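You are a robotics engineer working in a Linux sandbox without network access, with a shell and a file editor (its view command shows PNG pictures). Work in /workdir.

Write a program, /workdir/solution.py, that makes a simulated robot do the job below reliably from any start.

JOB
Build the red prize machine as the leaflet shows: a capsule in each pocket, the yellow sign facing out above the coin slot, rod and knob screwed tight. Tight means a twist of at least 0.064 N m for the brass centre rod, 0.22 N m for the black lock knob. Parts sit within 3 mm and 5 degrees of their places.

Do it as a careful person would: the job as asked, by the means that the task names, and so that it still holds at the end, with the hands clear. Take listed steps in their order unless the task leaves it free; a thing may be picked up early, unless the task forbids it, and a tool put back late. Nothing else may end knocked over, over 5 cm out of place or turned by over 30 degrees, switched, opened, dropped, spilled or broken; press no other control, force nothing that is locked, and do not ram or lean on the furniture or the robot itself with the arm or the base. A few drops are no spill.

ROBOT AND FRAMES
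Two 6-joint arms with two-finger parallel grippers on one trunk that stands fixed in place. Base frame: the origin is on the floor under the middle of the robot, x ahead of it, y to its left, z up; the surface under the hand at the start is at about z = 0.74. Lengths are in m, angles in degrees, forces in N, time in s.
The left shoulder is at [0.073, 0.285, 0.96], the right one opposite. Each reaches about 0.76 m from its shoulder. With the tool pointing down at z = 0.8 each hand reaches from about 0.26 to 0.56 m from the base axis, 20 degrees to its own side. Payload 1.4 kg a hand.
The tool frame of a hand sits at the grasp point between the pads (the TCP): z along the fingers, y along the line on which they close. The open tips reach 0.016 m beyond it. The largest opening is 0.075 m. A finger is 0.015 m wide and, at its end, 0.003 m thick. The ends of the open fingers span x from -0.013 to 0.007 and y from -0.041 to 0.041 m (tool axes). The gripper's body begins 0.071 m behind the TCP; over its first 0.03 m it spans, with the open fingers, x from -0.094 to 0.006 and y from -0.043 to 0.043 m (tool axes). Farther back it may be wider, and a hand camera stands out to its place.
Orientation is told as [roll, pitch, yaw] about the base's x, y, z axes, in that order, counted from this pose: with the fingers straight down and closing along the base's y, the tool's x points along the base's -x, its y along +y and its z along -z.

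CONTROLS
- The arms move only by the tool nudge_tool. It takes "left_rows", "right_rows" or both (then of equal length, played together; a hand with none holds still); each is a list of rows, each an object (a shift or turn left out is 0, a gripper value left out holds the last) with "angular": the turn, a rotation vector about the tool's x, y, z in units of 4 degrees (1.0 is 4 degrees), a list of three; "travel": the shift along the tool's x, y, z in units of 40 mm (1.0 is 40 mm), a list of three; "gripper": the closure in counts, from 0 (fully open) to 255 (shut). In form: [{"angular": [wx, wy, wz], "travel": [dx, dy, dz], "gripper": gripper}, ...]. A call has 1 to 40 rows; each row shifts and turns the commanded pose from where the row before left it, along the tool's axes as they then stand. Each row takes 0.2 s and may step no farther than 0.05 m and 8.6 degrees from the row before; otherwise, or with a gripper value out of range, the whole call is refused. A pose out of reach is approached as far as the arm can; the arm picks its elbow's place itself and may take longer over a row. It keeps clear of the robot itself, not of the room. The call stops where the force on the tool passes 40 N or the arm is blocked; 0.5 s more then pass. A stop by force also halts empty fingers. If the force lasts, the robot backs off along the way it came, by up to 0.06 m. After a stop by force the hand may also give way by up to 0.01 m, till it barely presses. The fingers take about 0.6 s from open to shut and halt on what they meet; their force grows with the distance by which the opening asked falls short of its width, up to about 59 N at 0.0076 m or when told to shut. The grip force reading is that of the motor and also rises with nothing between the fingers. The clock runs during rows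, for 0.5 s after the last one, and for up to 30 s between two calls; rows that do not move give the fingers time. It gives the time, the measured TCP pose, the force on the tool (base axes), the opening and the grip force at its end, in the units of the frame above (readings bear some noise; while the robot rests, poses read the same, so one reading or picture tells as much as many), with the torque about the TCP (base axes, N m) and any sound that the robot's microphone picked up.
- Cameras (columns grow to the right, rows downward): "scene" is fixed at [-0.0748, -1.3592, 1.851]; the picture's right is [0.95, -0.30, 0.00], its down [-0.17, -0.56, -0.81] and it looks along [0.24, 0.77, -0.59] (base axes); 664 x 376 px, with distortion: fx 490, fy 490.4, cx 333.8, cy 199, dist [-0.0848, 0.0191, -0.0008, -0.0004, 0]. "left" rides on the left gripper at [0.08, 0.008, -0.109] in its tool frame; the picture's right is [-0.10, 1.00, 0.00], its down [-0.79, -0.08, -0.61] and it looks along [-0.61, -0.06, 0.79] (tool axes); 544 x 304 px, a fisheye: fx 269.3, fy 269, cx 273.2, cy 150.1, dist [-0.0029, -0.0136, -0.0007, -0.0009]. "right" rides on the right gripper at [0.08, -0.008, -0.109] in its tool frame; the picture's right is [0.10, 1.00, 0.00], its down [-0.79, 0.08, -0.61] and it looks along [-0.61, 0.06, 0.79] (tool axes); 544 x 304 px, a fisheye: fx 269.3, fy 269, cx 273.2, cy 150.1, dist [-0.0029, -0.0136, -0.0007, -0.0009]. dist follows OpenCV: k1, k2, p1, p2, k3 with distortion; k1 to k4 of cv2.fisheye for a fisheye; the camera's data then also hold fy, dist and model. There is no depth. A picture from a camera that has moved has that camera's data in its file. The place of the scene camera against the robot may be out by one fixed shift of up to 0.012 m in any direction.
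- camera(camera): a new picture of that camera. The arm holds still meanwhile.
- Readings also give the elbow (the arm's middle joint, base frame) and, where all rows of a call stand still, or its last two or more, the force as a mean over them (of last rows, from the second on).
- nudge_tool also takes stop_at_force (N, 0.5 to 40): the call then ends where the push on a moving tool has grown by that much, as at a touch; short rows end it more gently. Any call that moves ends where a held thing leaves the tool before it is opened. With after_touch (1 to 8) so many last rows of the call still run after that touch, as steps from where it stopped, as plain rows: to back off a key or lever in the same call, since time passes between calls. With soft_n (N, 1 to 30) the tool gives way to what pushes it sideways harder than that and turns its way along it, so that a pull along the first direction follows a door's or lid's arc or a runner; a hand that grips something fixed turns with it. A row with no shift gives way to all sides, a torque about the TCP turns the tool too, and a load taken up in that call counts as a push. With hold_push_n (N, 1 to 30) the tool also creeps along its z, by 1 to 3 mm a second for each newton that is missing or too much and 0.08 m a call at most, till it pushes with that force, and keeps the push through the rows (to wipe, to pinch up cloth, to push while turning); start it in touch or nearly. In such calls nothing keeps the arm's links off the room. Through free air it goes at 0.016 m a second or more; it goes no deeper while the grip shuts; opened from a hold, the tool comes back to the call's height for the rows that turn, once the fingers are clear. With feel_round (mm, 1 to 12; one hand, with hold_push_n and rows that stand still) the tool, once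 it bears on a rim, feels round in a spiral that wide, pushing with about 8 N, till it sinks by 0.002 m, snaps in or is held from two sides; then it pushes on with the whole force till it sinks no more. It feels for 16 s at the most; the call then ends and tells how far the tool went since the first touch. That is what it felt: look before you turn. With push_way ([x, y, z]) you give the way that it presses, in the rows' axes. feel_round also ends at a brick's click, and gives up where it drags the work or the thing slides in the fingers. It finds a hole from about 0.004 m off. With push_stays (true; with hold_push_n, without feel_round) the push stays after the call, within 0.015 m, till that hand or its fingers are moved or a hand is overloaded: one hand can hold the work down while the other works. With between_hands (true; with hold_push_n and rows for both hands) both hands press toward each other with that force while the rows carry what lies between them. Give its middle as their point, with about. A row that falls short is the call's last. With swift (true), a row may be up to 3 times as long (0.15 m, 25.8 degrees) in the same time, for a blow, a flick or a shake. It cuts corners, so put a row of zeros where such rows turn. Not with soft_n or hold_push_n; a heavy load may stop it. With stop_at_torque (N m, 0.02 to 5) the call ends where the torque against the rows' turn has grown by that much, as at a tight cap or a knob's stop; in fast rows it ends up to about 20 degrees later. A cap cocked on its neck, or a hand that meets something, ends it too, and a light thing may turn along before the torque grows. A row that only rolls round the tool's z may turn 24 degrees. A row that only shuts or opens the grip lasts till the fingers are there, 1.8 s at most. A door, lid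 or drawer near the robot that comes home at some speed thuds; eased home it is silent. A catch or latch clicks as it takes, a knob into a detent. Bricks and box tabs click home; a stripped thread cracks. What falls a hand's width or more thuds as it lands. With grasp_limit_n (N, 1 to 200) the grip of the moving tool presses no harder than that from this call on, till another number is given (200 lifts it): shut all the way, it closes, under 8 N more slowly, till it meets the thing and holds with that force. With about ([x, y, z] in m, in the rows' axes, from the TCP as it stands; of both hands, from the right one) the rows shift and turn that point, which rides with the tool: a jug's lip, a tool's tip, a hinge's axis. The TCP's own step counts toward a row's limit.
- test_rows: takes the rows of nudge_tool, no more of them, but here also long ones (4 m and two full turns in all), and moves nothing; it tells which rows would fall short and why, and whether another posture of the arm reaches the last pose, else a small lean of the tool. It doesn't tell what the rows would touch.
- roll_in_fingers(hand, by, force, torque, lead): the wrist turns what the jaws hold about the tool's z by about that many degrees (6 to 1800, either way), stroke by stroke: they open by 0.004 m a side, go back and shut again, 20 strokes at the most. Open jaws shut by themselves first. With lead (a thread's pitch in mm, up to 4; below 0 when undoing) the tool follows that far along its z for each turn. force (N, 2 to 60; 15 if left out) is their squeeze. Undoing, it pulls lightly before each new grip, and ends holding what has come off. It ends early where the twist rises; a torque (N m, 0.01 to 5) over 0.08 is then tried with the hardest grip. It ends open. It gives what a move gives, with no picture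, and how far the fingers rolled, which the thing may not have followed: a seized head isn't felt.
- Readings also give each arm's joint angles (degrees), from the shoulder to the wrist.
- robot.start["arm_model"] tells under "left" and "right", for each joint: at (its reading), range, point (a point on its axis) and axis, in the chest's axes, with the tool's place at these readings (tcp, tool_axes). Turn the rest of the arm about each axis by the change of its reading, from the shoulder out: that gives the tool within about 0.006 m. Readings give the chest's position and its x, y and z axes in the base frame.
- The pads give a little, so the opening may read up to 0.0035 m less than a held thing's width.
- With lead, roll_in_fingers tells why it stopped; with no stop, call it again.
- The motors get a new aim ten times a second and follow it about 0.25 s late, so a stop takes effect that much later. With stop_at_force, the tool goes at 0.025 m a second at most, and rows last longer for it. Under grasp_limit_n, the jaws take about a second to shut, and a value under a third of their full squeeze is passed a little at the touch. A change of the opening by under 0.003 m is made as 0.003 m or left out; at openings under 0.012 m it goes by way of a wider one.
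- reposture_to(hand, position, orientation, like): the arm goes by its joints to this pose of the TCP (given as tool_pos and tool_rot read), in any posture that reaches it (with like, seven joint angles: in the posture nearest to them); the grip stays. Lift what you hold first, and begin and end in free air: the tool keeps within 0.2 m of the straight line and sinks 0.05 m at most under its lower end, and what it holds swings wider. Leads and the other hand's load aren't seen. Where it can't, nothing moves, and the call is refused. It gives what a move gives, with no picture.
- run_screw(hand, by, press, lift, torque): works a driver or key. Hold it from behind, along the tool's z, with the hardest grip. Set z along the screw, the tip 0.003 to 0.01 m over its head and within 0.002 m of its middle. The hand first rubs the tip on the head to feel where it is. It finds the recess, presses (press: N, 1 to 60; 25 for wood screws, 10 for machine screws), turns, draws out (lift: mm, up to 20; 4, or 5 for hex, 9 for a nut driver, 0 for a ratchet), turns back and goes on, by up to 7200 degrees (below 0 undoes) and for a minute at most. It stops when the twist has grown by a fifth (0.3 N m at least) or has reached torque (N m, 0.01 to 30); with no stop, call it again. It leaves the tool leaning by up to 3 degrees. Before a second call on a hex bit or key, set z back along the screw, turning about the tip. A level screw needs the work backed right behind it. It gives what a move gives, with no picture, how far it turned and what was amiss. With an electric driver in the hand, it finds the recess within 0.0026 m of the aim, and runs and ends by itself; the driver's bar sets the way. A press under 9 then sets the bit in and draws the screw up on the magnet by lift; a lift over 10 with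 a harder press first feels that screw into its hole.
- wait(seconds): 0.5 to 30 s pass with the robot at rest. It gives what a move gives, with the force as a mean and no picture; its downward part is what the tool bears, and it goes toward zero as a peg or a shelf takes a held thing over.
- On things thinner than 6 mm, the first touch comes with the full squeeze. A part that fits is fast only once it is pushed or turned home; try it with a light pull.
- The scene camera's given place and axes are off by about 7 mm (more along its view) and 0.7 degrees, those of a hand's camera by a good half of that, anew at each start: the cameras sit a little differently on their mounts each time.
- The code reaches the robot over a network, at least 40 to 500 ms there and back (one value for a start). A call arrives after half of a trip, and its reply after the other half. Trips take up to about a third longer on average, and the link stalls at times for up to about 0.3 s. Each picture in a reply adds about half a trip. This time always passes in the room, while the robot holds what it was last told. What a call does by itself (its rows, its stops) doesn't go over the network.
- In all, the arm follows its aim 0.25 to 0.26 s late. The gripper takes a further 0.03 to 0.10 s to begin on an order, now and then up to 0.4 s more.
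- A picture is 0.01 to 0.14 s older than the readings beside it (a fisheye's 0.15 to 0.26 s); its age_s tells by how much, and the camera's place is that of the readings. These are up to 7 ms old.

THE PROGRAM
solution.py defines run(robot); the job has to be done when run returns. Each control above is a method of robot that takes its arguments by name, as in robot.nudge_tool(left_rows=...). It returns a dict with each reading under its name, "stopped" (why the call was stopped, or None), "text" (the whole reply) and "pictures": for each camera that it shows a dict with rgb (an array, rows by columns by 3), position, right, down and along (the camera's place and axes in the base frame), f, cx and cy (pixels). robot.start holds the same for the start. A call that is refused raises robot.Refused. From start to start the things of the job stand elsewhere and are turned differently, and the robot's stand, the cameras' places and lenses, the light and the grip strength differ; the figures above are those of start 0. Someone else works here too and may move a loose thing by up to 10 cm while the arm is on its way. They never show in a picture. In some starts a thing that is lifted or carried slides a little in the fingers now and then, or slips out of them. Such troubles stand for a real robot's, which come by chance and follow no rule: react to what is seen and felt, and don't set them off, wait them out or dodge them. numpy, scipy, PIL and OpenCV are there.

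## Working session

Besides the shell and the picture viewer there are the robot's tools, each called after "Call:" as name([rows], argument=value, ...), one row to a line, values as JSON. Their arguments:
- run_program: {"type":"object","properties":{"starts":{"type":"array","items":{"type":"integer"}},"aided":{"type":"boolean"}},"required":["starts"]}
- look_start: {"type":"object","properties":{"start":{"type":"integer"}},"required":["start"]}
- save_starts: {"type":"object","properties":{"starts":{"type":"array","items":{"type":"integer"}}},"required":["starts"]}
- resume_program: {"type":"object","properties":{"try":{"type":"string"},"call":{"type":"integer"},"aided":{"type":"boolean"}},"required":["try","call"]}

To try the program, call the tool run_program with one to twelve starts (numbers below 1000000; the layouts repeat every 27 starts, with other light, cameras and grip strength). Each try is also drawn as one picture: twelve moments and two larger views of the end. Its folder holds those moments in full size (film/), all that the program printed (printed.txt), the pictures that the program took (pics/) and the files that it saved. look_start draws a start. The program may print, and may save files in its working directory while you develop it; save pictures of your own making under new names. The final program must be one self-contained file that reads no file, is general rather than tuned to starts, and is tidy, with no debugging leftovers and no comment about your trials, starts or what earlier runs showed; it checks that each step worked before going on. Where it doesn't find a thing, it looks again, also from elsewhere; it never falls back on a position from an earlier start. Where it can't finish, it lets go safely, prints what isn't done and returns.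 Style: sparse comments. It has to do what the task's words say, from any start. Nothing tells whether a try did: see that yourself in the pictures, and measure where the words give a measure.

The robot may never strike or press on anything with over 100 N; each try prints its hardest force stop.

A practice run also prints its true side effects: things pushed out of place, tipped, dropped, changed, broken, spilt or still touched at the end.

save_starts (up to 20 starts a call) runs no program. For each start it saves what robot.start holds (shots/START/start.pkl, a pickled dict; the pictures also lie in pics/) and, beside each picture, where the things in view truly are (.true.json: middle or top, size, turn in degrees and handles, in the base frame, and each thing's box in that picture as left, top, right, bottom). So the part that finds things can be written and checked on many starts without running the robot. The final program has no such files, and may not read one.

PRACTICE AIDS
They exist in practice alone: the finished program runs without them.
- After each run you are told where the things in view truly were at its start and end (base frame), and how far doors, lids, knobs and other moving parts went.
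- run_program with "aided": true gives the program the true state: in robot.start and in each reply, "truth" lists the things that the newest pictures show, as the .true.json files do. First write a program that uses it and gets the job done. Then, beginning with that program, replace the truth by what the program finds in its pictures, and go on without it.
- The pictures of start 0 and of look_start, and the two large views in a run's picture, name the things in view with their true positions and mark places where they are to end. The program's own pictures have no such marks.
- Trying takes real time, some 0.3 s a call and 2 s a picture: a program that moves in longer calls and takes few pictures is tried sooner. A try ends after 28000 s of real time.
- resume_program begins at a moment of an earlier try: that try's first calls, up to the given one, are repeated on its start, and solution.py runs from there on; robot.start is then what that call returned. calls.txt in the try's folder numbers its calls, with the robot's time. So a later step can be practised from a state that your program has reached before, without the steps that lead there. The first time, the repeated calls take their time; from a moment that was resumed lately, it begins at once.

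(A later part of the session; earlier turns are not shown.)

```bash
cd /workdir && cat src/f_rig.py src/g_find.py
```

```text
# ---------------------------------------------------------------- the robot

class Rig:
    """Moves the arms, takes pictures, and learns the arms' errors from every sight of the base."""

    def __init__(self, robot):
        self.robot = robot
        self.left, self.right = self.arms = [Arm(name) for name in HANDS]
        self.room = Room(self.arms)
        self.base = Body(BASE)
        self.belief = np.r_[np.zeros(3), CAL_MEAN, CAL_MEAN]
        self.doubt = np.diag(np.r_[1, 1, 1, CAL_SIGMA, CAL_SIGMA] ** 2)
        self.calibrated = False
        self.text = ""
        self.read(robot.start)
        for arm in self.arms:
            arm.aim = arm.joints
            self.view(arm, robot.start["pictures"][arm.name])

    def read(self, reply):
        self.text = reply.get("text", "")
        for arm in self.arms:
            rot = Rotation.from_euler("xyz", reply[arm.name + "_tool_rot"], degrees=True).as_matrix()
            arm.joints = arm.backward(frame(rot, reply[arm.name + "_tool_pos"]) @ DOWN)
            arm.opening = reply[arm.name + "_gripper_width"]
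            arm.force = np.array(reply[arm.name + "_contact_force"])
            if arm.held:
                arm.held.pose = arm.tool() @ arm.grasp

    def play(self, arm, path, opening=None, **options):
        """Aims at each row of joint readings in turn. False if something stopped the arm."""
        poses = arm.forward(np.vstack([arm.aim, path]))
        rows = []
        for a, b in zip(poses, poses[1:]):
            step = inverse(a) @ b
            travel, turn = step[:3, 3] / 0.04, rotvec(step[:3, :3]) / (4 * DEG)
            parts = 1 + int(max(np.linalg.norm(travel) / 1.2, np.linalg.norm(turn) / 2.1))
            rows += [{"travel": (rotation(-turn * 4 * DEG * i / parts) @ travel / parts).tolist(),
                      "angular": (turn / parts).tolist()} for i in range(parts)]
        if opening is not None:
            rows[0]["gripper"] = int(np.clip(round(255 * (1 - opening / 0.075)), 0, 255))
        for first in range(0, len(rows), 40):
            reply = self.robot.nudge_tool(**{arm.name + "_rows": rows[first:first + 40]}, **options)
            self.read(reply)
            if reply["stopped"] or "out of reach" in self.text:
                arm.aim = arm.joints
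                return False
        arm.aim = np.array(path[-1])
        return True

    def follow(self, arm, corners, pace=0.04, rest=1, **options):
        """Goes through joint readings on straight legs, easing in and out."""
        path = []
        for a, b in zip(corners, corners[1:]):
            for count in itertools.count(1):
                t = np.linspace(0, 1, count + 1)[:, None]
                leg = a + (b - a) * (0.5 * t + 0.5 * t * t * (3 - 2 * t))
                T = arm.forward(leg)
                turn = np.einsum("nij,nij->n", T[1:, :3, :3], T[:-1, :3, :3]).min()
                if np.linalg.norm(np.diff(T[:, :3, 3], axis=0), axis=1).max() < pace and turn > 1 + 2 * math.cos(pace * 3.4):
                    break
            path += list(leg[1:])
        return self.play(arm, path + [path[-1]] * rest, **options)

    def travel(self, arm, goal, opening=None):
        """Takes a free way to the joint readings goal. False if there is none."""
        corners = self.room.route(arm, goal)
        if corners is None:
            return False
        corners = np.vstack([arm.aim, corners[1:] + arm.lag])
        if self.follow(arm, corners, 0.03 if arm.held else 0.04, opening=opening):
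            return True
        legs = self.room.effort(corners[:-1], arm.joints) + self.room.effort(corners[1:], arm.joints)
        leg = np.argmin(legs - self.room.effort(corners[:-1], corners[1:]))
        self.follow(arm, np.vstack([arm.aim, corners[leg::-1]]), 0.02)
        return False

    def slide(self, arm, start, end, step=0.01, shake=0.0, **options):
        """Moves the tool straight from one pose to another; shaking frees the joints from sticking."""
        twist = twist_between(start, end)
        count = 1 + int(max(np.linalg.norm(twist[:3]), 0.15 * np.linalg.norm(twist[3:])) / step)
        path = arm.solve(np.array([nudged(start, twist * (i + 1) / count) for i in range(count)]))
        if arm.margin(path).min() < 0:
            raise Trouble(f"the {arm.name} arm does not reach")
        wobble = shake * (-1.0) ** (np.arange(count) // 2)
        return self.play(arm, np.vstack([path + np.outer(wobble, STICKING), path[-1]]) + arm.lag, **options)

    def settle(self, arm, pose, point=None, within=0.0007):
        """Brings the tool to pose with fading wobbles, which leave each joint in the middle of its play."""
        goal = arm.solve(pose)
        if arm.margin(goal) < 0:
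            raise Trouble(f"the {arm.name} arm does not reach")
        wobble = np.linspace(1.8, 0, 18) * (-1) ** np.arange(18)
        for _ in range(4):
            self.play(arm, goal + arm.lag + np.outer(np.r_[0, wobble], STICKING))
            miss = twist_between(arm.tool(), pose, point)
            if np.linalg.norm(miss * [1, 1, 0.5, 0.05, 0.05, 0.06]) < within:
                return
            arm.lag = np.clip(arm.lag + 0.7 * (goal - arm.joints), -2 * DEG, 2 * DEG)

    def fingers(self, arm, opening, force=None):
        self.play(arm, [arm.aim] * 2, opening, **({} if force is None else {"grasp_limit_n": force}))

    def view(self, arm, picture=None):
        view = View(picture or self.robot.camera(camera=arm.name)["pictures"][arm.name])
        if len(arm.mounts) < 12:
            arm.note_mount(inverse(arm.forward(arm.joints)) @ view.pose)
        view.arm, view.joints = arm, arm.backward(view.pose @ inverse(arm.mount))
        view.pose = arm.tool(view.joints) @ arm.lens()
        other = self.room.other(arm)
        view.blot([apply(arm.tool(view.joints), p) for p in finger_pieces(arm.opening)], [], 3 if self.calibrated else 9)
        balls = np.vstack([carried(other.tool(), HAND_BALLS), link_balls(other, other.joints)])
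        view.blot([apply(other.tool(), p) for p in finger_pieces(other.opening)], balls, 2 if self.calibrated else 20)
        return view

    def sighting(self, trace):
        """The base's pose before a camera, with the weight that it deserves."""
        view = trace.view
        motion = trace.motion(self.base.middle)
        cov = np.linalg.inv((motion.T * trace.sure) @ motion / Fit.NOISE ** 2 + np.diag([100.0] * 3 + [1.0] * 3))
        play = view.arm.play(view.joints, self.base.middle)
        return view.arm, view.joints, inverse(view.pose) @ self.base.pose, np.linalg.cholesky(np.linalg.inv(cov + play @ play.T)).T

    def learn(self, sightings, keep=True):
        """Updates the base's place and both arms' errors."""
        def misfit(x, arm, joints, seen, weight):
            base, cal = yawed(x[2], (x[0], x[1], TABLE)), x[spans[arm]]
            return weight @ twist_between(base, arm.tool(joints, cal) @ arm.lens(cal) @ seen, apply(base, BASE.middle))

        spans = {self.left: np.arange(3, 23), self.right: np.arange(23, 43)}
        self.belief[:3] = *self.base.pos[:2], heading(self.base.pose)
        x = np.r_[self.belief[:3], self.left.cal, self.right.cal]
        for _ in range(2 if self.calibrated else 4):
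            information = np.linalg.inv(self.doubt)
            slope = information @ (x - self.belief)
            for sighting in sightings:
                error = misfit(x, *sighting)
                rates = np.zeros((6, len(x)))
                for i in np.r_[0:3, spans[sighting[0]]]:
                    rates[:, i] = (misfit(x + 1e-6 * (np.arange(len(x)) == i), *sighting) - error) / 1e-6
                trust = 1 / (1 + error @ error / (12 if self.calibrated else 100))
                information += trust * rates.T @ rates
                slope += trust * rates.T @ error
            x = x - np.linalg.solve(information, slope)
        for arm, span in spans.items():
            arm.cal = x[span]
        self.base.pose = yawed(x[2], (x[0], x[1], TABLE))
        if keep:
            self.belief, self.doubt = x, np.linalg.inv(information)

    def loosen_base(self, by=0.003):
        self.doubt[:3, :3] += np.diag([by, by, by / 0.1]) ** 2

    def park(self, arm):
        for y in (0.45, 0.36):
            goal = arm.backward(shift(0.27, y * arm.side, 1.03) @ pitched(-15 * DEG) @ DOWN)
            if self.room.effort(arm.joints, goal) < 0.03 or self.travel(arm, goal):
                return

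    def look(self, arm, points, distance=(0.17, 0.24), elevation=(50, 85), liking=None, but=(), share=0.9, count=2500):
        """Brings the camera to where it sees points, and takes a picture. None if it cannot."""
        q, cameras = self.room.outlooks(arm, points.mean(0), distance, elevation, count)
        merit = -self.room.effort(q, arm.joints) + (liking(q, cameras) if liking else 0)
        tries = 0
        for some in np.array_split(np.argsort(-merit), 1 + len(q) // 20):
            for i in some[self.room.clearance(arm, q[some]) > 0.018] if len(some) else ():
                if tries < 5 and self.room.exposed(arm, cameras[i, :3, 3], points, but) >= share:
                    tries += 1
                    if self.travel(arm, q[i]):
                        return self.view(arm)
        return None

    def frame_base(self, view, rough):
        """Moves the view till the base's edges match. Returns their trace, or None."""
        if rough:
            spots = table_grid(0.008).reshape(-1, 3)
            near = red_boxes(view, 0.07, DECK, spots[np.linalg.norm(spots - self.base.pos, axis=1) < 0.09])
            if near:
                turn = wrap(heading(near[0]) - heading(self.base.pose), math.pi / 2)
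                view.pose = self.base.pose @ inverse(yawed(heading(self.base.pose) + turn, near[0][:3, 3])) @ view.pose
            orbit = np.vstack([skew(self.base.middle - view.eye), np.eye(3)]) * 2 * DEG
            Fit([view], [self.base], {view: np.hstack([spread(6, 6, 6, 0.3, 0.3, 0.3), orbit])}, self.room.bodies)
        fit = Fit([view], [self.base], {view: spread(4, 4, 4, 1, 1, 1)}, self.room.bodies)
        share, count = fit.support(self.base)
        return fit.traces[0] if share > 0.7 and count > 80 else None

    def find_base(self):
        spots = table_grid(0.01).reshape(-1, 3)
        for (x, y), arm in itertools.product(((0.45, 0), (0.62, 0), (0.33, 0), (0.5, -0.2), (0.5, 0.2)), self.arms[::-1]):
            self.park(self.room.other(arm))
            view = self.look(arm, np.array([[x, y, TABLE + DECK]]), (0.32, 0.45), (45, 85))
            for pose in red_boxes(view, 0.07, DECK, spots)[:3] if view else ():
                self.base.pose, view.pose = pose, arm.tool(view.joints) @ arm.lens()
                trace = self.frame_base(view, True)
                if trace:
                    self.room.bodies.append(self.base)
                    return self.learn([self.sighting(trace)], keep=False)
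        raise Trouble("the base is not to be seen")

    def calibrate(self, count):
        """Looks at the base from many postures of each arm. Returns the views."""
        sightings, views = [], []
        for arm in self.arms[::-1]:
            self.park(self.room.other(arm))
            used = []

            def unlike(q, cameras):
                if len(used) < 2 and not self.calibrated or not used:
                    return -3 * np.linalg.norm(cameras[:, :3, 3] - self.base.middle, axis=1)
                return np.linalg.norm((q[:, None] - used) * [1, 1, 1, 1, 1.3, 0.5], axis=-1).min(1)

            for _ in range(2 * count):
                deck = apply(self.base.pose, [(x, y, DECK + 0.001) for x, y in CORNERS])
                view = self.look(arm, deck, (0.2, 0.42), (35, 85), unlike, share=0.5)
                trace = view and self.frame_base(view, len(used) < 4 and not self.calibrated)
                if trace:
                    used.append(view.joints)
                    views.append(view)
                    sightings.append(self.sighting(trace))
                    self.learn(sightings, keep=False)
                if len(used) == count:
                    break
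            if len(used) < count / 2:
                raise Trouble(f"the {arm.name} hand got no good look at the base")
        self.learn(sightings)
        self.calibrated = True
        for view in views:
            view.pose = view.arm.tool(view.joints) @ view.arm.lens()
        return views

    def glance(self, x, y):
        """A picture, from high up, of the table round this place."""
        for arm in sorted(self.arms, key=lambda arm: -y * arm.side):
            self.park(self.room.other(arm))
            view = self.look(arm, np.array([[x, y, TABLE]]), (0.3, 0.46), (48, 88), share=0,
                             liking=lambda q, cameras: np.abs(cameras[:, 1, 0]) + self.room.rng.uniform(0, 0.4, len(q)))
            if view:
                return [view]
        return []

    def track(self, views):
        """Follows the base in these pictures. False if it is not where it was."""
        free = {view: view.arm.play(view.joints, view.eye) for view in views}
        before = self.base.pose
        fit = Fit(views, [self.base], {**free, self.base: spread(2, 2, 0, 0, 0, 1)}, self.room.bodies)
        good = [t for t in fit.traces if fit.support(self.base, t.view)[0] > 0.6 and t.sure.sum() > 50]
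        if good:
            sightings = [self.sighting(trace) for trace in good]
            if np.abs(twist_between(before, self.base.pose) * [1, 1, 0, 0, 0, 0.1]).max() > 0.0015:
                self.loosen_base()
            else:
                self.base.pose = before
            self.learn(sightings)
        else:
            fit.undo()
        for view in views:
            view.pose = view.arm.tool(view.joints) @ view.arm.lens()
        return bool(good)


# ---------------------------------------------------------------- finding things

LOOKOUTS = [(0.4, 0.05), (0.4, 0.33), (0.62, 0.3), (0.62, -0.05), (0.62, -0.3), (0.4, -0.33)]


def own_axes(body, twists):
    """Twists given in a body's axes about its origin, as twists in base axes about its middle."""
    shifts, turns = body.pose[:3, :3] @ twists[:3], body.pose[:3, :3] @ twists[3:]
    return np.vstack([shifts - skew(body.middle - body.pos) @ turns, turns])


class Finder(Rig):
    """Finds the kit on the table, and finds a thing again when it has been moved."""

    def refine(self, views, free, fixed=()):
        """Fits the free bodies, and the cameras within their play."""
        cameras = {view: view.arm.play(view.joints, view.eye) for view in views}
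        return Fit(views, list(free) + list(fixed), {**cameras, **free}, self.room.bodies)

    def riders(self, holder):
        return [body for body in self.room.bodies if body.holder is holder]

    def clearest(self, views, body, count=4):
        """The views that show the body best."""
        top = apply(body.pose, body.shape.skin[body.shape.skin[:, 2] > 0.3 * body.shape.height])
        others = [other for other in self.room.bodies if other is not body and other.holder is not body]
        merit = np.array([view.sees(top, others).mean() ** 2 * (view.eye - body.middle)[2]
                          / np.linalg.norm(view.eye - body.middle) ** 3 for view in views])
        return [views[i] for i in np.argsort(-merit)[:count] if merit[i] > 0.15 * merit.max()]

    def spot(self, thing, views, **area):
        """Searches the views for a thing that stands on the table. False if it is not seen."""
        before, others = thing.pose, [b for b in self.room.standing() if b is not thing and b.holder is None]
        for score, pose in PATTERNS[thing.shape].search(views, **area):
            thing.pose = pose
            if score > 0.25 and all(other.distance(thing.middle) > 0.012 for other in others):
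                some = self.clearest(views, thing)
                for doubt in (1.0, 0.4):
                    fit = self.refine(some, {thing: doubt * spread(6, 6, 0, 0, 0, 5)}, self.riders(thing))
                share, count = fit.support(thing)
                self.note('spot %.2f' % score, fit, thing)
                if share > 0.55 and count > 30:
                    return True
        thing.pose = before
        return False

    def search(self, things, views, places):
        """Finds the things in these views, and in more of them taken round the given places."""
        floor, self.room.floor = self.room.floor, TABLE + 0.145
        try:
            for scatter in (0.0, 0.05, 0.1):
                for place in places:
                    views = views + self.glance(*self.room.rng.normal(place, scatter))
                things = [thing for thing in things if not (views and self.spot(thing, views))]
                if not things:
                    return views
                places = LOOKOUTS if scatter else places
        finally:
            self.room.floor = floor
        raise Trouble(f"the {things[0].name} is not to be seen")

    def survey(self):
        """Finds the base, calibrates both arms on it, and finds all else."""
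        self.find_base()
        views = self.calibrate(8)
        things = [Body(shape, shift(z=-9)) for shape in PATTERNS]
        self.room.bodies += things + [Body(shape, seat, thing) for thing in things for shape, seat in SLOTS.get(thing.shape, ())]
        views = self.search(things, views, LOOKOUTS)
        self.room.stake_out()
        for pane in self.every(SIGN, PANE):
            self.refine(self.clearest(views, pane), {pane: own_axes(pane, spread(0.5, 0.5, 0, 2.5, 0, 0))})
        self.find_front(views)

    def every(self, *shapes):
        return [body for body in self.room.bodies if body.shape in shapes]

    def find_front(self, views):
        """Turns the model of the base so that its coin plate is on the one side that is not red."""
        plate = np.array(list(itertools.product(np.linspace(-0.027, 0.027, 7), [-0.0745], np.linspace(0.01, 0.08, 9))))
        others = [body for body in self.room.bodies if body is not self.base]
        for attempt in range(7):
            evidence = np.zeros(4)
            for (i, angle), view in itertools.product(enumerate(QUARTERS), views):
                pose = self.base.pose @ yawed(angle)
                points = apply(pose, plate)
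                seen = view.sees(points, others) & (unit(points - view.eye) @ pose[:3, 1] > 0.2)
                evidence[i] += ((1 - 2 * redness(view.colours(view.project(points)[None])[0])) * seen).mean()
            order = np.argsort(-evidence)
            self.note('front %s' % evidence)
            if evidence[order[0]] - evidence[order[1]] > 0.5 and evidence[order[0]] > -0.2:
                self.base.pose = self.base.pose @ yawed(QUARTERS[order[0]])
                return
            side = self.base.pose @ yawed(QUARTERS[order[attempt % 2]])
            for arm in sorted(self.arms, key=lambda arm: arm.side * side[1, 1]):
                self.park(self.room.other(arm))
                view = self.look(arm, apply(side, plate[::8]), (0.18, 0.4), (20, 70), share=0.6)
                if view:
                    views = views + [view]
                    break
        raise Trouble("the base's coin slot is not to be seen")

    def follow_base(self):
        """Finds the base again after it has been moved."""
        before = self.base.pose
        spots = table_grid(0.008).reshape(-1, 3)
        spots = spots[np.linalg.norm(spots - self.base.pos, axis=1) < 0.14]
        for _ in range(4):
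            views = self.glance(*before[:2, 3])
            found = [yawed(heading(before) + wrap(heading(pose) - heading(before), math.pi / 2), pose[:3, 3])
                     for view in views for pose in red_boxes(view, 0.07, DECK, spots)]
            for self.base.pose in [before] + found if views else ():
                for doubt in (1.0, 0.3):
                    fit = self.refine(views, {self.base: doubt * spread(7, 7, 0, 0, 0, 5)})
                self.note('base', fit, self.base)
                if fit.support(self.base)[0] > 0.7 and fit.support(self.base)[1] > 80:
                    return self.loosen_base(0.006)
            self.base.pose = before
        raise Trouble("the base is not to be seen")

    def note(self, *what):
        pass
```

```bash
cd /workdir && cat src/h_work.py
```

```text
# ---------------------------------------------------------------- handling

def grips(heights, tilts, turns, sideways=(0,)):
    """Tool poses in a part's frame, with their costs; heights and sideways map values to costs."""
    poses, costs = [], []
    for (z, z_cost), tilt, turn, x in itertools.product(heights.items(), tilts, turns, sideways):
        lowest = 0.016 * math.cos(tilt * DEG) + 0.007 * abs(math.sin(tilt * DEG))
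        poses.append(yawed(turn * DEG, (0, 0, z + lowest)) @ shift(x) @ pitched(-tilt * DEG) @ DOWN)
        costs.append(z_cost + (abs(tilt - 8) / 30) ** 2 + abs(x) * 30)
    return np.array(poses), np.array(costs)


class Kind:
    """How one kind of part is taken, carried and put in.

    width and gape are the fingers' openings on it and round it; draw lifts it out of its rack;
    entry is its height over its seat at the first touch, short the height at which it is let go,
    caught the height under which it finds the rest of its way by itself; span is the half length
    that has to line up; loose and seated tell how it may lie off."""

    def __init__(self, holds, width, gape, force, draw, entry, loose, seated=None, short=0.0, caught=0.003, span=0.0):
        self.holds, self.costs = holds
        self.width, self.gape, self.force = width, gape, force
        self.draw, self.entry, self.short, self.caught, self.span = draw, entry, short, caught, span
        self.loose, self.seated = spread(*loose), spread(*seated or (1, 1, 0, 0, 0, 0))

    def held_at(self, opening):
        return -min(0.004, 0.6 * self.width) < opening - self.width < 0.003


PITCH, THREAD = 0.00125, {ROD: 0.0075, KNOB: 0.008}
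PECKS = 0.001 * np.array([(0, 0), (0, 0), (0, 0), (0, 1), (0, -1), (1, 0), (-1, 0), (1, 1), (-1, -1), (1, -1), (-1, 1), (0, 0)])
ROUND, SQUARE, TILTS = range(0, 360, 15), range(0, 360, 90), range(-10, 71, 10)
KINDS = {
    WHEEL: Kind(grips({0.017: 0}, TILTS, ROUND), 0.023, 0.045, 40, 0.03, 0.01, (4, 4, 0, 0, 0, 4), (0.5, 0.5, 0, 0, 0, 2),
                span=0.015),
    CAPSULE: Kind(grips({0.013: 0}, TILTS, ROUND), 0.026, 0.04, 14, 0.03, 0.014, (3, 3, 0, 0, 0, 0), short=0.005, caught=0.008),
    ROD: Kind(grips({0.085: 0}, TILTS, ROUND), 0.011, 0.028, 40, 0.045, 0.027, (3, 3, 0, 1, 1, 0), (0.4, 0.4, 0, 0.1, 0.1, 0),
              caught=0.008),
    POST: Kind(grips({0.062: 0, 0.085: 0.4}, TILTS, SQUARE), 0.0132, 0.028, 50, 0.045, 0.024, (3, 3, 0, 1, 1, 2),
               (0.6, 0.6, 0, 0.2, 0.2, 1.5), caught=0.013, span=0.01),
    PANE: Kind(grips({0.07: 0, 0.08: 0.3}, range(-40, 71, 10), (0, 180), (0, -0.015)), 0.002, 0.018, 60, 0.035, 0.1,
               (3, 3, 0, 2, 0.3, 1.5), caught=0.015, span=0.053),
    LID: Kind(grips({0.0125: 0}, TILTS, ROUND), 0.033, 0.055, 60, 0.03, 0.041, (4, 4, 0, 0, 0, 3), span=0.05),
    KNOB: Kind(grips({0.003: 0}, TILTS, ROUND), 0.029, 0.05, 35, 0.03, 0.005, (4, 4, 0, 0, 0, 0)),
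}
KINDS[SIGN] = KINDS[PANE]
KINDS[BASE] = Kind(grips({DECK + 0.0015: 0}, TILTS, SQUARE), 0.022, 0.042, 60, 0, 0, (4, 4, 0, 0, 0, 3))
KINDS[PANE_RACK] = Kind(grips({0.075: 0}, range(-40, 71, 10), (0, 180), (0, -0.02, -0.04)), 0.002, 0.024, 60, 0, 0,
                        (4, 4, 0, 0, 0, 3))
WALLS = [yawed(angle) @ shift(0, -CORNER, DECK) for angle in QUARTERS]


class Worker(Finder):
    """Takes parts and puts them in their seats."""

    def play(self, arm, path, opening=None, **options):
        through = super().play(arm, path, opening, **options)
        if arm.held and not KINDS[arm.held.shape].held_at(arm.opening):
            part, arm.held = arm.held, None
            part.seat = yawed(heading(part.pose), (*part.pos[:2], TABLE))
            self.fingers(arm, KINDS[part.shape].gape)
            raise Trouble(f"the {part.name} slipped out of the fingers")
        return through

    def confirm(self, view, part, doubt=1.0):
        """Fits a part that is not in the fingers. False if the picture does not show it there."""
        fits = []
        if part.holder not in (None, self.base):
            fits.append(self.refine([view], {part.holder: doubt * spread(4, 4, 0, 0, 0, 3)}, self.riders(part.holder)))
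            doubt = 0.5
        fits.append(self.refine([view], {part: own_axes(part, doubt * KINDS[part.shape].loose)}))
        share, count = fits[-1].support(part)
        self.note('confirm', fits[-1], part)
        if share < 0.5 or count < 15:
            for fit in fits[::-1]:
                fit.undo()
            return False
        return True

    def locate(self, arm, part):
        """Takes a close look at a part, and searches for it if it is not where it was."""
        for attempt in range(4):
            top = part.skin[part.shape.skin[:, 2] > part.shape.height - 0.01]
            self.park(self.room.other(arm))
            view = self.look(arm, top, (0.16, 0.3 + 0.04 * attempt), (45, 80), but=[part], share=0.9 - 0.1 * attempt,
                             liking=lambda q, cameras: -6 * np.linalg.norm(cameras[:, :3, 3] - part.middle, axis=1))
            if view and self.confirm(view, part):
                return
            thing = part.holder or part
            if thing is self.base:
                self.follow_base()
            elif thing.shape in PATTERNS:
                self.search([thing], [], [thing.pos[:2]] * 2)
        raise Trouble(f"the {part.name} is not to be seen")

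    def choose(self, part, seats, turn=0.0):
        """The arm, hold and seat that suit best, or None."""
        kind = KINDS[part.shape]
        options = []
        for arm in self.arms:
            taking = np.array([arm.solve(shift(z=z) @ part.pose @ kind.holds) for z in (0, self.draw(part), self.rise(part))])
            for seat in seats:
                putting = np.array([arm.solve(self.base.pose @ seat @ yawed(a, UP * z) @ kind.holds)
                                    for a, z in ((-turn, kind.short), (-turn / 2, kind.entry / 2), (0, kind.entry + 0.012))])
                margin = np.minimum(arm.margin(taking).min(0), arm.margin(putting).min(0))
                cost = kind.costs + 8 / np.maximum(margin, 1) + 0.3 * self.room.effort(taking[0], putting[0])
                options += [(cost[i], arm, i, seat, np.vstack([taking[:, i], putting[:, i]])) for i in np.flatnonzero(margin > 3)]
        best = None
        for cost, arm, i, seat, q in sorted(options, key=lambda option: option[0])[:400]:
            if best and cost > best[0]:
                break
            room = self.room.clearance(arm, q, kind.gape, [part], loaded=False, alone=True)
            cost += 0.004 / max(room[[1, 2, 4, 5]].min(), 1e-4)
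            if room.min() > 0.0015 and (best is None or cost < best[0]):
                best = cost, arm, kind.holds[i], seat
        return best and best[1:]

    @staticmethod
    def rise(part):
        """How far above its hold the hand comes in."""
        return part.shape.height - KINDS[part.shape].holds[:, 2, 3].min() + 0.025

    def draw(self, part):
        """How far the part is lifted to come free."""
        kind = KINDS[part.shape]
        return kind.entry + 0.01 if part.holder is self.base else kind.draw

    def go(self, arm, pose, opening=None):
        goal = arm.solve(pose)
        if arm.margin(goal) < 0:
            raise Trouble(f"the {arm.name} arm does not reach")
        if self.room.clearance(arm, goal)[0] < min(0.02, self.room.clearance(arm, goal, alone=True)[0]):
            self.park(self.room.other(arm))
        if not self.travel(arm, goal, opening):
            self.park(self.room.other(arm))
            if not self.travel(arm, goal, opening):
                raise Trouble(f"no way for the {arm.name} arm")

    def grip(self, arm, part, hold, gape):
        """Comes down on a part and shuts the fingers on it."""
        kind = KINDS[part.shape]
        above = shift(z=self.rise(part))
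        self.go(arm, above @ part.pose @ hold, gape)
        self.settle(arm, above @ part.pose @ hold, within=0.0015)
        if not self.confirm(self.view(arm), part, 0.4):
            raise Trouble(f"the {part.name} is not under the hand")
        self.slide(arm, above @ part.pose @ hold, shift(z=0.002) @ part.pose @ hold, 0.008)
        self.settle(arm, part.pose @ hold, within=0.0012)
        self.fingers(arm, 0, kind.force)
        if not kind.held_at(arm.opening):
            self.withdraw(arm, part, gape)
            raise Trouble(f"the fingers missed the {part.name}")

    def withdraw(self, arm, part, gape):
        self.play(arm, [arm.joints + arm.lag] * 2)
        self.fingers(arm, gape)
        self.slide(arm, arm.tool(), shift(z=self.rise(part)) @ arm.tool(), 0.008)

    def fetch(self, part, seats, turn=0.0):
        """Takes the part with a hold that suits one of the seats. Returns the arm and that seat."""
        choice = self.choose(part, seats, turn)
        if choice:
            self.locate(choice[0], part)
            choice = self.choose(part, seats, turn)
        if not choice:
            raise Trouble(f"no hold on the {part.name} brings it to its place")
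        arm, hold, seat = choice
        kind = KINDS[part.shape]
        self.note('fetch %s %s tilt %.0f' % (part.name, arm.name, lean(hold @ DOWN) / DEG))
        self.grip(arm, part, hold, kind.gape)
        arm.grasp = inverse(arm.tool()) @ part.pose
        arm.grasp[1, 3] -= (arm.grasp @ np.r_[hold[:3, 3], 1])[1]
        start, draw = part.pose @ hold, self.draw(part)
        arm.held, arm.source = part, (part.holder, part.seat, arm.grasp.copy(), draw)
        part.holder, part.seat = None, part.pose
        self.slide(arm, start, shift(z=draw) @ start, 0.006)
        if arm.tool()[2, 3] - start[2, 3] < 0.3 * draw:
            self.release(arm, *arm.source[:2])
            raise Trouble(f"the {part.name} does not come free")
        return arm, seat

    def watch(self, arm, points, used):
        """The other hand looks at points along the line on which the fingers close, from a place not yet used."""
        watcher, across = self.room.other(arm), arm.tool()[:3, 1]

        def crosswise(q, cameras):
            eyes = cameras[:, :3, 3]
            rays = eyes - points.mean(0)
            stale = sum(np.exp(-((eyes - view.eye) ** 2).sum(1) / 0.07 ** 2) for view in used)
            return 3 * np.minimum(np.abs(unit(rays) @ across), 0.75) - 6 * np.linalg.norm(rays, axis=1) - stale

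        if watcher.opening < 0.07:
            self.fingers(watcher, 0.075)
        return self.look(watcher, points, (0.16, 0.34), (18, 60), crosswise, share=0.7, count=8000)

    def measure(self, arm, views, doubt=1.0, anchors=()):
        """Finds how the held part, and the seated parts that are to take it, lie against the machine."""
        part = arm.held
        self.track(views)
        tool = arm.tool()
        part.pose = tool @ arm.grasp
        shifts, turns = np.split(doubt * spread(1.5, 0.6, 1.5, 0.8, 2, 1), 2)
        shifts, turns = tool[:3, :3] @ shifts, tool[:3, :3] @ turns
        free = {body: own_axes(body, doubt * KINDS[body.shape].seated) for body in anchors}
        free[part] = np.vstack([shifts - skew(part.middle - tool[:3, 3]) @ turns, turns])
        fit = self.refine(views, free, [self.base])
        arm.grasp = inverse(tool) @ part.pose
        return fit

    def aimed(self, arm, seat, height):
        """The tool's pose with the held part that high over its seat."""
        return self.base.pose @ shift(z=height) @ seat @ inverse(arm.grasp)

    def offset(self, part, seat):
        """The twist from the seat to the part, in the seat's axes."""
        return twist_between(np.eye(4), inverse(self.base.pose @ seat) @ part.pose)

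    def trued(self, seat, anchors):
        """The seat, moved to where the parts that form it stand."""
        if not anchors:
            return seat
        if anchors[0].shape is WHEEL:
            wheel = anchors[0].seat
            return yawed(wrap(heading(wheel), math.pi / 2), (*wheel[:2, 3], 0)) @ seat
        tops = np.array([apply(body.seat, (0, 0, body.shape.height))[:2] for body in anchors])
        turn = 0.0
        if len(anchors) > 1:
            found, meant = (p - p.mean(0) for p in (tops @ [1, 1j], np.sign(tops) @ [1, 1j]))
            turn = np.angle(found @ meant.conj())
        return yawed(heading(seat) + turn, (*tops.mean(0), seat[2, 3]))

    def hover(self, arm, seat, anchors, aside):
        """Brings the held part just over its seat, watched by both cameras. Returns the true seat."""
        part = arm.held
        kind = KINDS[part.shape]
        for turn in range(4):
            views = [self.view(arm), self.view(self.room.other(arm))]
            for doubt in (0.4 if turn else 1.0, 3.0):
                fit = self.measure(arm, views, doubt, anchors)
                if max(fit.support(part, view)[0] for view in views) > 0.55:
                    break
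            true = self.trued(seat, anchors) @ aside
            off = self.offset(part, true)
            self.note("hover", fit, part, off)
            if turn and (turn == 3 or np.linalg.norm(off * [1, 1, 0, 0.02, 0.02, kind.span]) < 0.0007):
                return true
            self.settle(arm, self.aimed(arm, true, kind.entry + 0.004), part.pos)

    def lower(self, arm, seat, end):
        """Lets the held part down till it is that high over its seat or comes to bear. Returns its height."""
        kind = KINDS[arm.held.shape]
        aim = height = self.offset(arm.held, seat)[2]
        while height > end + 0.001 and height - aim < 0.009:
            step = 0.009 if height > kind.entry - 0.008 else 0.016
            start, aim = aim, max(min(aim, height) - step, min(end - 0.003, aim - 0.004))
            self.slide(arm, self.aimed(arm, seat, start), self.aimed(arm, seat, aim), step / 6, shake=0.8)
            height = self.offset(arm.held, seat)[2]
            self.note("low %.1f" % (aim * 1e3), None, None, self.offset(arm.held, seat))
        return height

    def back_off(self, arm, seat, height):
        self.play(arm, [arm.joints + arm.lag] * 2)
        self.slide(arm, arm.tool(), self.aimed(arm, seat, height), 0.005)

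    def insert(self, arm, seat, anchors=()):
        """Puts the held part in. Where it lands on a rim, lifts it, looks again and tries next to it."""
        part, used = arm.held, []
        kind = KINDS[part.shape]
        mouth = apply(self.base.pose @ seat, circle(max(kind.span, 0.008), kind.entry + 0.005, 0.02)[:, :3])
        self.go(arm, self.aimed(arm, seat, kind.entry + 0.01))
        for attempt, (x, y) in enumerate(PECKS):
            if attempt % 2 == 0:
                used += filter(None, [self.watch(arm, mouth, used)])
            true = self.hover(arm, seat, anchors, shift(x, y))
            if self.lower(arm, true, kind.short) < kind.caught:
                return true @ shift(-x, -y)
            self.back_off(arm, true, kind.entry + 0.006)
        raise Trouble(f"the {part.name} does not go in")

    def release(self, arm, holder=None, seat=None):
        part, arm.held = arm.held, None
        part.holder, part.seat = holder, part.pose if seat is None else seat
        self.withdraw(arm, part, KINDS[part.shape].gape)

    def sweep(self, arm, grip, start, end, rise=(0, 0), **options):
        """Swings the tool round the machine's axis. Returns the angle reached, and whether that is the end."""
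        count = 2 + int(abs(end - start) / (8 * DEG))
        poses = [self.base.pose @ yawed(a, UP * z) @ grip for a, z in np.linspace((start, rise[0]), (end, rise[1]), count)]
        through = self.play(arm, arm.solve(np.array(poses)) + arm.lag, **options)
        return end + wrap(heading(arm.tool() @ inverse(poses[-1]))), through

    def stroke(self, arm, part, grip):
        """The widest free span of angles round the machine's axis."""
        angles = np.arange(-36, 37) * 5 * DEG
        q = arm.solve(np.array([self.base.pose @ yawed(a) @ grip for a in angles]))
        free = arm.margin(q) > 5
        free[free] = self.room.clearance(arm, q[free], KINDS[part.shape].gape, [part], loaded=False) > 0.002
        low = high = 36
        while low > 0 and free[low - 1] and low > 4:
            low -= 1
        while high < 72 and free[high + 1] and high - low < 34:
            high += 1
        return angles[high], angles[low]

    def screw(self, arm, seat, torque):
        """Turns the held part clockwise, stroke by stroke, till it is down and resists with that torque."""
        part = arm.held
        kind, turns = KINDS[part.shape], THREAD[part.shape] / PITCH
        grip = inverse(self.base.pose) @ shift(z=-self.offset(part, seat)[2]) @ arm.tool()
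        high, low = self.stroke(arm, part, grip)
        angle = self.sweep(arm, grip, 0, low, (-0.005, -0.005))[0]
        turned, stops = -angle / (2 * math.pi), 0
        arm.held, part.holder, part.seat = None, self.base, seat
        while stops < (2 if turned > turns - 1 else 5) and turned < 2 * turns + 1:
            sunk = -PITCH * min(turned, turns)
            self.play(arm, [arm.joints + arm.lag] * 2)
            self.fingers(arm, kind.gape)
            self.sweep(arm, grip, angle, high, (sunk, sunk))
            self.settle(arm, self.base.pose @ yawed(high, UP * sunk) @ grip, within=0.0015)
            self.fingers(arm, 0, kind.force)
            if not kind.held_at(arm.opening):
                break
            angle, through = self.sweep(arm, grip, high, low, (sunk, sunk - 0.001), stop_at_torque=torque)
            turned += (high - angle) / (2 * math.pi)
            stops = 0 if through else stops + 1
            self.note("stroke", None, None, np.array([turned * .36, arm.opening, 0, angle, 0, 0]))
        self.withdraw(arm, part, kind.gape)
        if stops < 2:
            raise Trouble(f"the {part.name} does not come tight")
        part.seat = shift(z=-THREAD[part.shape]) @ seat
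```

```bash
cd /workdir && cat src/i_move.py src/j_job.py
```

```text
# ---------------------------------------------------------------- bringing things into reach

FRICTION, FRICTION_ARM = {BASE: 12.0, PANE_RACK: 2.5}, 0.075
LOW_BALLS = np.array([(84, 0, -118, 24), (-8, -28, -86, 19), (-8, 28, -86, 19), (-44, 0, -166, 48)]) / 1000


class Mover(Worker):
    """Slides the base, and if need be the pane rack, to where the arms can work on them."""

    def slideways(self, thing, step, steps, turn, turns):
        """Poses to which the thing can be slid, the cost of getting there, and a function that gives the way."""
        size = (2 * steps + 1, 2 * steps + 1, 2 * turns + 1)
        cells = np.indices(size).reshape(3, -1).T - [steps, steps, turns]
        poses = np.tile(np.eye(4), (len(cells), 1, 1))
        poses[:, :3, :3] = about(2, heading(thing.pose) + cells[:, 2] * turn)
        poses[:, :3, 3] = thing.pos + cells * [step, step, 0]
        feet = thing.shape.foot @ np.swapaxes(poses[:, :3, :3], 1, 2) + poses[:, None, :3, 3]
        others = [body for body in self.room.standing() if body is not thing and body.holder is None]
        fixed, loose = (self.room.elbowroom([body.skin for body in others if (body.shape in PORTABLE) == portable], feet).min(1)
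                        for portable in (False, True))
        start = len(cells) // 2
        toll = 1 + 4 * np.exp(-fixed / 0.01) + 2 * np.exp(-loose / 0.01) + 4 * (loose < 0.008)
        toll[fixed < min(0.008, fixed[start] - 0.001)] = np.inf
        index, links = np.arange(len(cells)).reshape(size), []
        for move in list(itertools.product((-1, 0, 1), repeat=3))[14:]:
            a, b = (index[tuple(slice(max(0, sign * d), n + min(0, sign * d)) for d, n in zip(move, size))].ravel() for sign in (-1, 1))
            cost = np.linalg.norm(np.array(move) * [step, step, 0.1 * turn]) * (toll[a] + toll[b]) / 2
            links.append(np.c_[cost, a, b][np.isfinite(cost)])
        cost, a, b = np.vstack(links).T
        graph = coo_matrix((cost, (a.astype(int), b.astype(int))), (len(cells),) * 2)
        effort, before = dijkstra(graph, directed=False, indices=start, return_predecessors=True)
        reached = np.flatnonzero(np.isfinite(effort))

        def way(i):
            chain = [reached[i]]
            while chain[-1] != start:
                chain.append(before[chain[-1]])
            return poses[chain[::-1]]

        return poses[reached], 2 * effort[reached] + 2 * np.exp(-fixed[reached] / 0.02), way

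    def strains(self, poses, heights, avoid=False):
        """For each pose of a pane and each hold, a cost that grows as the right arm nears its limits or the machine."""
        tools = poses[:, None] @ KINDS[PANE].holds
        margin = np.min([self.right.margin(self.right.solve(shift(z=z) @ tools)) for z in heights], axis=0)
        cost = 8 / np.maximum(margin, 3) + 2 * np.maximum(6 - margin, 0)
        if avoid:
            balls = carried(tools, LOW_BALLS) - np.r_[self.base.pos, 0]
            gap = np.maximum(np.hypot(balls[..., 0], balls[..., 1]) - 0.09, balls[..., 2] - 0.195) - balls[..., 3]
            cost += 250 * np.maximum(0.015 - gap.min(-1), 0)
        return cost

    def rack_way(self, sign_only, front=None):
        """A way for the pane rack that brings its panes into reach, if possible without taking it far from home."""
        rack, kind = self.every(PANE_RACK)[0], KINDS[PANE]
        poses, cost, way = self.slideways(rack, 0.01, 17 if sign_only else 12, 5 * DEG, 15 if sign_only else 10)
        astray = self.astray(poses)
        if sign_only and not astray.all():
            cost[astray] = np.inf
        cost += 2.5 * (np.abs(poses - rack.pose).max((1, 2)) > 1e-6)
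        some = np.flatnonzero(np.isfinite(cost))
        panes = sorted(self.riders(rack), key=lambda pane: pane.seat[1, 3])
        if not sign_only:
            cost[some] += (kind.costs + self.strains(poses[some] @ panes[-1].seat, (0, 0.055), True)).min(1) + 8 * astray[some]
        some = np.flatnonzero(~astray)
        holding = kind.costs + (0 if front is None else self.strains(front[None], (0, kind.entry + 0.012))[0])
        cost[some] += (holding + self.strains(poses[some] @ panes[0].seat, (0, 0.055), True)).min(1)
        return way(np.argmin(cost))

    def astray(self, poses):
        """Whether the pane rack, left at these poses, would stand too far from where it was found."""
        turned = wrap(np.arctan2(poses[..., 1, 0], poses[..., 0, 0]) - heading(self.home))
        return (np.linalg.norm(poses[..., :3, 3] - self.home[:3, 3], axis=-1) > 0.0405) | (np.abs(turned) > 25.5 * DEG)

    def base_way(self):
        """A way for the base to a place where both arms work well and all four panes can go in."""
        kind, start = KINDS[PANE], self.base.pose
        poses, cost, way = self.slideways(self.base, 0.015, 18, 10 * DEG, 18)
        left, right = (np.linalg.norm((poses[:, :3, 3] - arm.foot)[:, :2], axis=1) for arm in self.arms)
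        cost += ((right - 0.4) / 0.07) ** 2 + (np.maximum(left - 0.5, 0) / 0.08) ** 2
        cost += 0.8 * (np.abs(poses - start).max((1, 2)) > 1e-6)
        best = np.argsort(cost)[:2500]
        putting = [kind.costs + self.strains(poses[best] @ wall, (0, kind.entry + 0.012)) for wall in WALLS]
        cost = cost[best] + sum(costs.min(1) for costs in putting[1:])
        self.base.pose = place = poses[best[np.argmin(cost + putting[0].min(1))]]
        stand = self.rack_way(False)[-1]
        if self.astray(stand):
            stand = self.rack_way(True)[-1]
        taking = self.strains(stand[None] @ self.every(SIGN)[0].seat, (0, 0.055), True)
        self.base.pose = start
        cost += (putting[0] + taking).min(1) + 15 * np.linalg.norm(poses[best, :3, 3] - place[:3, 3], axis=1)
        return way(best[np.argmin(cost)])

    def handhold(self, thing, handle, way, twist=0.0):
        """The arm and the hold on the handle that go farthest along the way, and how many of its poses they reach."""
        kind = KINDS[thing.shape]
        holds = np.array([nudged(hold, np.r_[0, 0, 0, 0, 0, twist]) for hold in kind.holds])
        tools = (way @ inverse(thing.pose) @ handle.pose)[:, None] @ holds
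        options = []
        for arm in self.arms:
            q, above = arm.solve(tools), arm.solve(shift(z=self.rise(handle)) @ tools)
            margin = np.minimum.accumulate(np.minimum(arm.margin(q), arm.margin(above)))
            for i in np.flatnonzero(margin[0] > 4):
                if self.room.clearance(arm, [q[0, i], above[0, i]], kind.gape, alone=True).min() > 0.001:
                    free = margin[:, i] > 4
                    free[free] = self.room.clearance(arm, q[free, i], kind.gape, [thing] + self.riders(thing), alone=True) > 0.004
                    count = int(np.cumprod(free).sum())
                    if count >= min(2, len(way)):
                        options.append((kind.costs[i] + 8 / margin[count - 1, i] - 6 * count / len(way), arm, holds[i], count))
        return min(options, key=lambda option: option[0])[1:] if options else None

    def tow(self, arm, thing, grasp, way):
        """Pulls the gripped thing along the way, as hard as it takes to keep it sliding."""
        metric, pull, stalls = np.array([1, 1, 0, 0, 0, FRICTION_ARM]), 0.7, 0
        for _ in range(20 + 6 * len(way)):
            before = thing.pose
            gaps = [np.linalg.norm(twist_between(before, pose) * metric) for pose in way]
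            ahead = next((i for i in range(np.argmin(gaps) + 1, len(way)) if gaps[i] > 0.012), -1)
            if gaps[ahead] < 0.004 or stalls > 3 or not KINDS[thing.shape].held_at(arm.opening):
                return
            course = twist_between(before, way[ahead]) / gaps[ahead]
            goal = nudged(before, course * min(gaps[ahead], 0.006)) @ grasp
            q, load = arm.solve(goal), pull * FRICTION[thing.shape] * course * metric ** 2
            if arm.margin(q) < 0:
                return
            self.follow(arm, [arm.aim, q + arm.lag + arm.strain(q, np.r_[before[:2, 3], goal[2, 3]], load[:3], load[3:])], 0.012, 0)
            tool = arm.tool()
            turn = yawed(np.angle(complex(*tool[:2, 1]) / complex(*grasp[:2, 1])))
            thing.pose = shift(*(tool - turn @ grasp)[:2, 3], TABLE) @ turn
            gained = twist_between(before, thing.pose) * metric ** 2 @ course
            pull = float(np.clip(pull + np.clip(25 * (0.006 - gained), -0.15, 0.12), 0, 1.7))
            stalls = stalls + 1 if gained < 0.001 and pull > 1.69 else 0
            self.note('tug %.2f %.1f %d' % (pull, gained * 1e3, ahead), None, None, twist_between(tool, thing.pose @ grasp))

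    def drag(self, thing, handle, way):
        """Grips the handle and slides the thing along the way, as far as one grip goes."""
        gape = KINDS[thing.shape].gape
        turning = math.copysign(DEG, wrap(heading(way[-1]) - heading(way[0])))
        found = self.handhold(thing, handle, way)
        for twist in (10, 20, -10, -20) if thing is not handle else ():
            found = found or self.handhold(thing, handle, way[:1], twist * turning)
        if not found:
            raise Trouble(f"no hold by which to slide the {thing.name}")
        arm, hold, count = found
        self.note('drag %s %s tilt %.0f: %d of %d' % (thing.name, arm.name, lean(hold @ DOWN) / DEG, count, len(way)))
        self.grip(arm, handle, hold, gape)
        if count > 1:
            self.tow(arm, thing, inverse(thing.pose) @ handle.pose @ hold, way[:count])
        self.withdraw(arm, handle, gape)

    def set_aside(self, part, outlines):
        """Puts a part down on a free spot, clear of these outlines."""
        spots = table_grid(0.02).reshape(-1, 3)
        outlines = outlines + [body.skin for body in self.room.standing() if body is not part]
        room = self.room.elbowroom(outlines, spots) - np.linalg.norm(part.shape.foot, axis=1).max()
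        cost = np.linalg.norm(spots - part.pos, axis=1) + 2 * np.maximum(spots[:, 0] - 0.5, 0) - 4 * np.minimum(room, 0.05)
        spots = spots[room > 0.012][np.argsort(cost[room > 0.012])]
        for some in np.array_split(spots, 1 + len(spots) // 6)[:8]:
            seats = [inverse(self.base.pose) @ yawed(heading(part.pose) + a, spot) for spot in some for a in (-0.7, 0, 0.7)]
            if self.choose(part, seats):
                arm, seat = self.fetch(part, seats)
                self.go(arm, self.aimed(arm, seat, 0.025))
                self.lower(arm, seat, 0.0)
                return self.release(arm, None, self.base.pose @ seat)
        raise Trouble(f"no room to put the {part.name} aside")

    def haul(self, thing, handle, plan):
        """Slides a thing till plan finds nothing more to gain. True if it was moved."""
        moved = False
        self.locate(self.right, handle)
        for _ in range(10):
            way = plan()
            if len(way) == 1:
                return moved
            swept = [apply(pose, thing.shape.skin) for pose in way]
            blocking = [body for body in self.every(*PORTABLE) if body.holder is None and self.room.elbowroom(
                swept, apply(body.pose, body.shape.foot), False).min() < 0.008]
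            try:
                if blocking:
                    self.set_aside(blocking[0], swept)
                else:
                    moved = True
                    self.drag(thing, handle, way)
            except Trouble as trouble:
                self.note('trouble %s' % trouble)
                self.let_go()
            self.follow_base() if thing is self.base else self.locate(self.right, handle)
        raise Trouble(f"the {thing.name} cannot be brought into reach")

    def let_go(self):
        """Puts what the hands hold back where it came from."""
        for arm in self.arms:
            if arm.held:
                holder, seat, grasp, draw = arm.source
                place = inverse(self.base.pose) @ (holder.pose @ seat if holder else seat)
                for (x, y), arm.grasp in itertools.product(1.5 * PECKS[2:-1], (grasp, arm.grasp)):
                    self.go(arm, self.aimed(arm, place @ shift(x, y), draw))
                    self.settle(arm, self.aimed(arm, place @ shift(x, y), draw), arm.held.pos)
                    if self.lower(arm, place @ shift(x, y), 0.0) < 0.006:
                        break
                    self.back_off(arm, place, draw)
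                else:
                    self.lower(arm, place, 0.0)
                self.release(arm, holder, seat)


# ---------------------------------------------------------------- the job

ANY_WAY = np.arange(12) * math.pi / 6


class Builder(Mover):
    """Follows the leaflet."""

    def mounted(self, *shapes):
        return [body for body in self.every(*shapes) if body.holder is self.base]

    def waiting(self, *shapes):
        return [body for body in self.every(*shapes) if body.holder is not self.base]

    def anchors(self, part, seat):
        """The mounted parts that form this seat."""
        if part.shape in (PANE, SIGN):
            return [post for post in self.mounted(POST) if np.linalg.norm((post.seat - seat)[:2, 3]) < 0.07]
        return self.mounted({CAPSULE: WHEEL, LID: ROD, KNOB: ROD}.get(part.shape))

    def mount(self, part, seats, torque=None):
        """Puts the part in one of the seats, screws it tight if a torque is given, and checks it."""
        for attempt in itertools.count():
            try:
                arm, seat = self.fetch(part, seats, 1.8 if torque else 0.0)
                seat = self.insert(arm, seat, self.anchors(part, seat))
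                if torque:
                    self.park(self.room.other(arm))
                    self.screw(arm, seat, torque)
                else:
                    self.release(arm, self.base, seat)
                return self.inspect(arm, part)
            except Trouble as trouble:
                self.note('trouble %s' % trouble)
                self.let_go()
                if attempt == 3:
                    raise

    def inspect(self, arm, part):
        """Checks in pictures that the part sits in its seat."""
        seat, views = part.seat, [self.view(arm), self.view(self.room.other(arm))]
        for doubt in (1, 3, 3):
            part.seat = seat
            self.track(views)
            fit = self.refine(views, {part: own_axes(part, spread(1, 1, 1.5 * doubt, 0.5, 0.5, 1))}, [self.base])
            off = self.offset(part, seat)
            self.note('inspect', fit, part, off)
            if fit.support(part)[0] > 0.5 and abs(off[2]) < 0.0022 and np.abs(off[:2]).max() < 0.004:
                part.seat = seat
                return
            top = part.skin[part.shape.skin[:, 2] > part.shape.height - 0.01]
            views = [self.look(hand, top, (0.16, 0.3), (20, 55), but=[part], share=0.6) or self.view(hand) for hand in self.arms]
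        raise Trouble(f"the {part.name} is not in its place")

    def vacant(self, seats, *shapes):
        taken = [body.seat[:2, 3] for body in self.mounted(*shapes)]
        return [seat for seat in seats if all(np.linalg.norm(seat[:2, 3] - place) > 0.015 for place in taken)]

    def farthest(self, seats):
        """Those of the seats that lie farthest from the robot."""
        away = [np.linalg.norm((self.base.pose @ seat)[:2, 3] - self.right.foot[:2]) for seat in seats]
        return [seat for seat, distance in zip(seats, away) if distance > max(away) - 0.001]

    def prepare(self):
        self.survey()
        self.home = self.every(PANE_RACK)[0].pose
        start = self.base.pos
        if self.haul(self.base, self.base, self.base_way):
            self.calibrate(5 if np.linalg.norm(self.base.pos - start) > 0.06 else 3)

    def wheel(self):
        self.mount(self.every(WHEEL)[0], [yawed(a, UP * DECK) for a in QUARTERS])

    def capsules(self):
        seats = [yawed(a) @ yawed(b, (POCKET, 0, DECK)) for a in QUARTERS for b in ANY_WAY]
        for capsule in self.waiting(CAPSULE):
            self.mount(capsule, self.vacant(seats, CAPSULE))

    def rod(self):
        self.mount(self.every(ROD)[0], [yawed(a, UP * (DECK + 0.0095)) for a in ANY_WAY], 0.1)

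    def posts(self):
        seats = [yawed(a, (x, y, DECK - 0.024)) for x, y in CORNERS for a in QUARTERS]
        for post in self.waiting(POST)[::-1]:
            self.mount(post, self.farthest(self.vacant(seats, POST)))

    def panes(self):
        rack, sign, front = self.every(PANE_RACK)[0], self.every(SIGN)[0], self.base.pose @ WALLS[0]
        seats = [wall @ yawed(a) for wall in WALLS[1:] for a in (0, math.pi)]
        self.haul(rack, sign, lambda: self.rack_way(False, front))
        for pane in self.waiting(PANE)[::-1]:
            self.mount(pane, self.vacant(seats, PANE))
        self.haul(rack, sign, lambda: self.rack_way(True, front))
        self.mount(sign, WALLS[:1])

    def lid(self):
        self.mount(self.every(LID)[0], [yawed(a, UP * (DECK + 0.094)) for a in QUARTERS])

    def knob(self):
        self.mount(self.every(KNOB)[0], [yawed(a, UP * (DECK + 0.13)) for a in ANY_WAY], 0.3)

    def clear_away(self):
        for arm in self.arms:
            self.park(arm)
```

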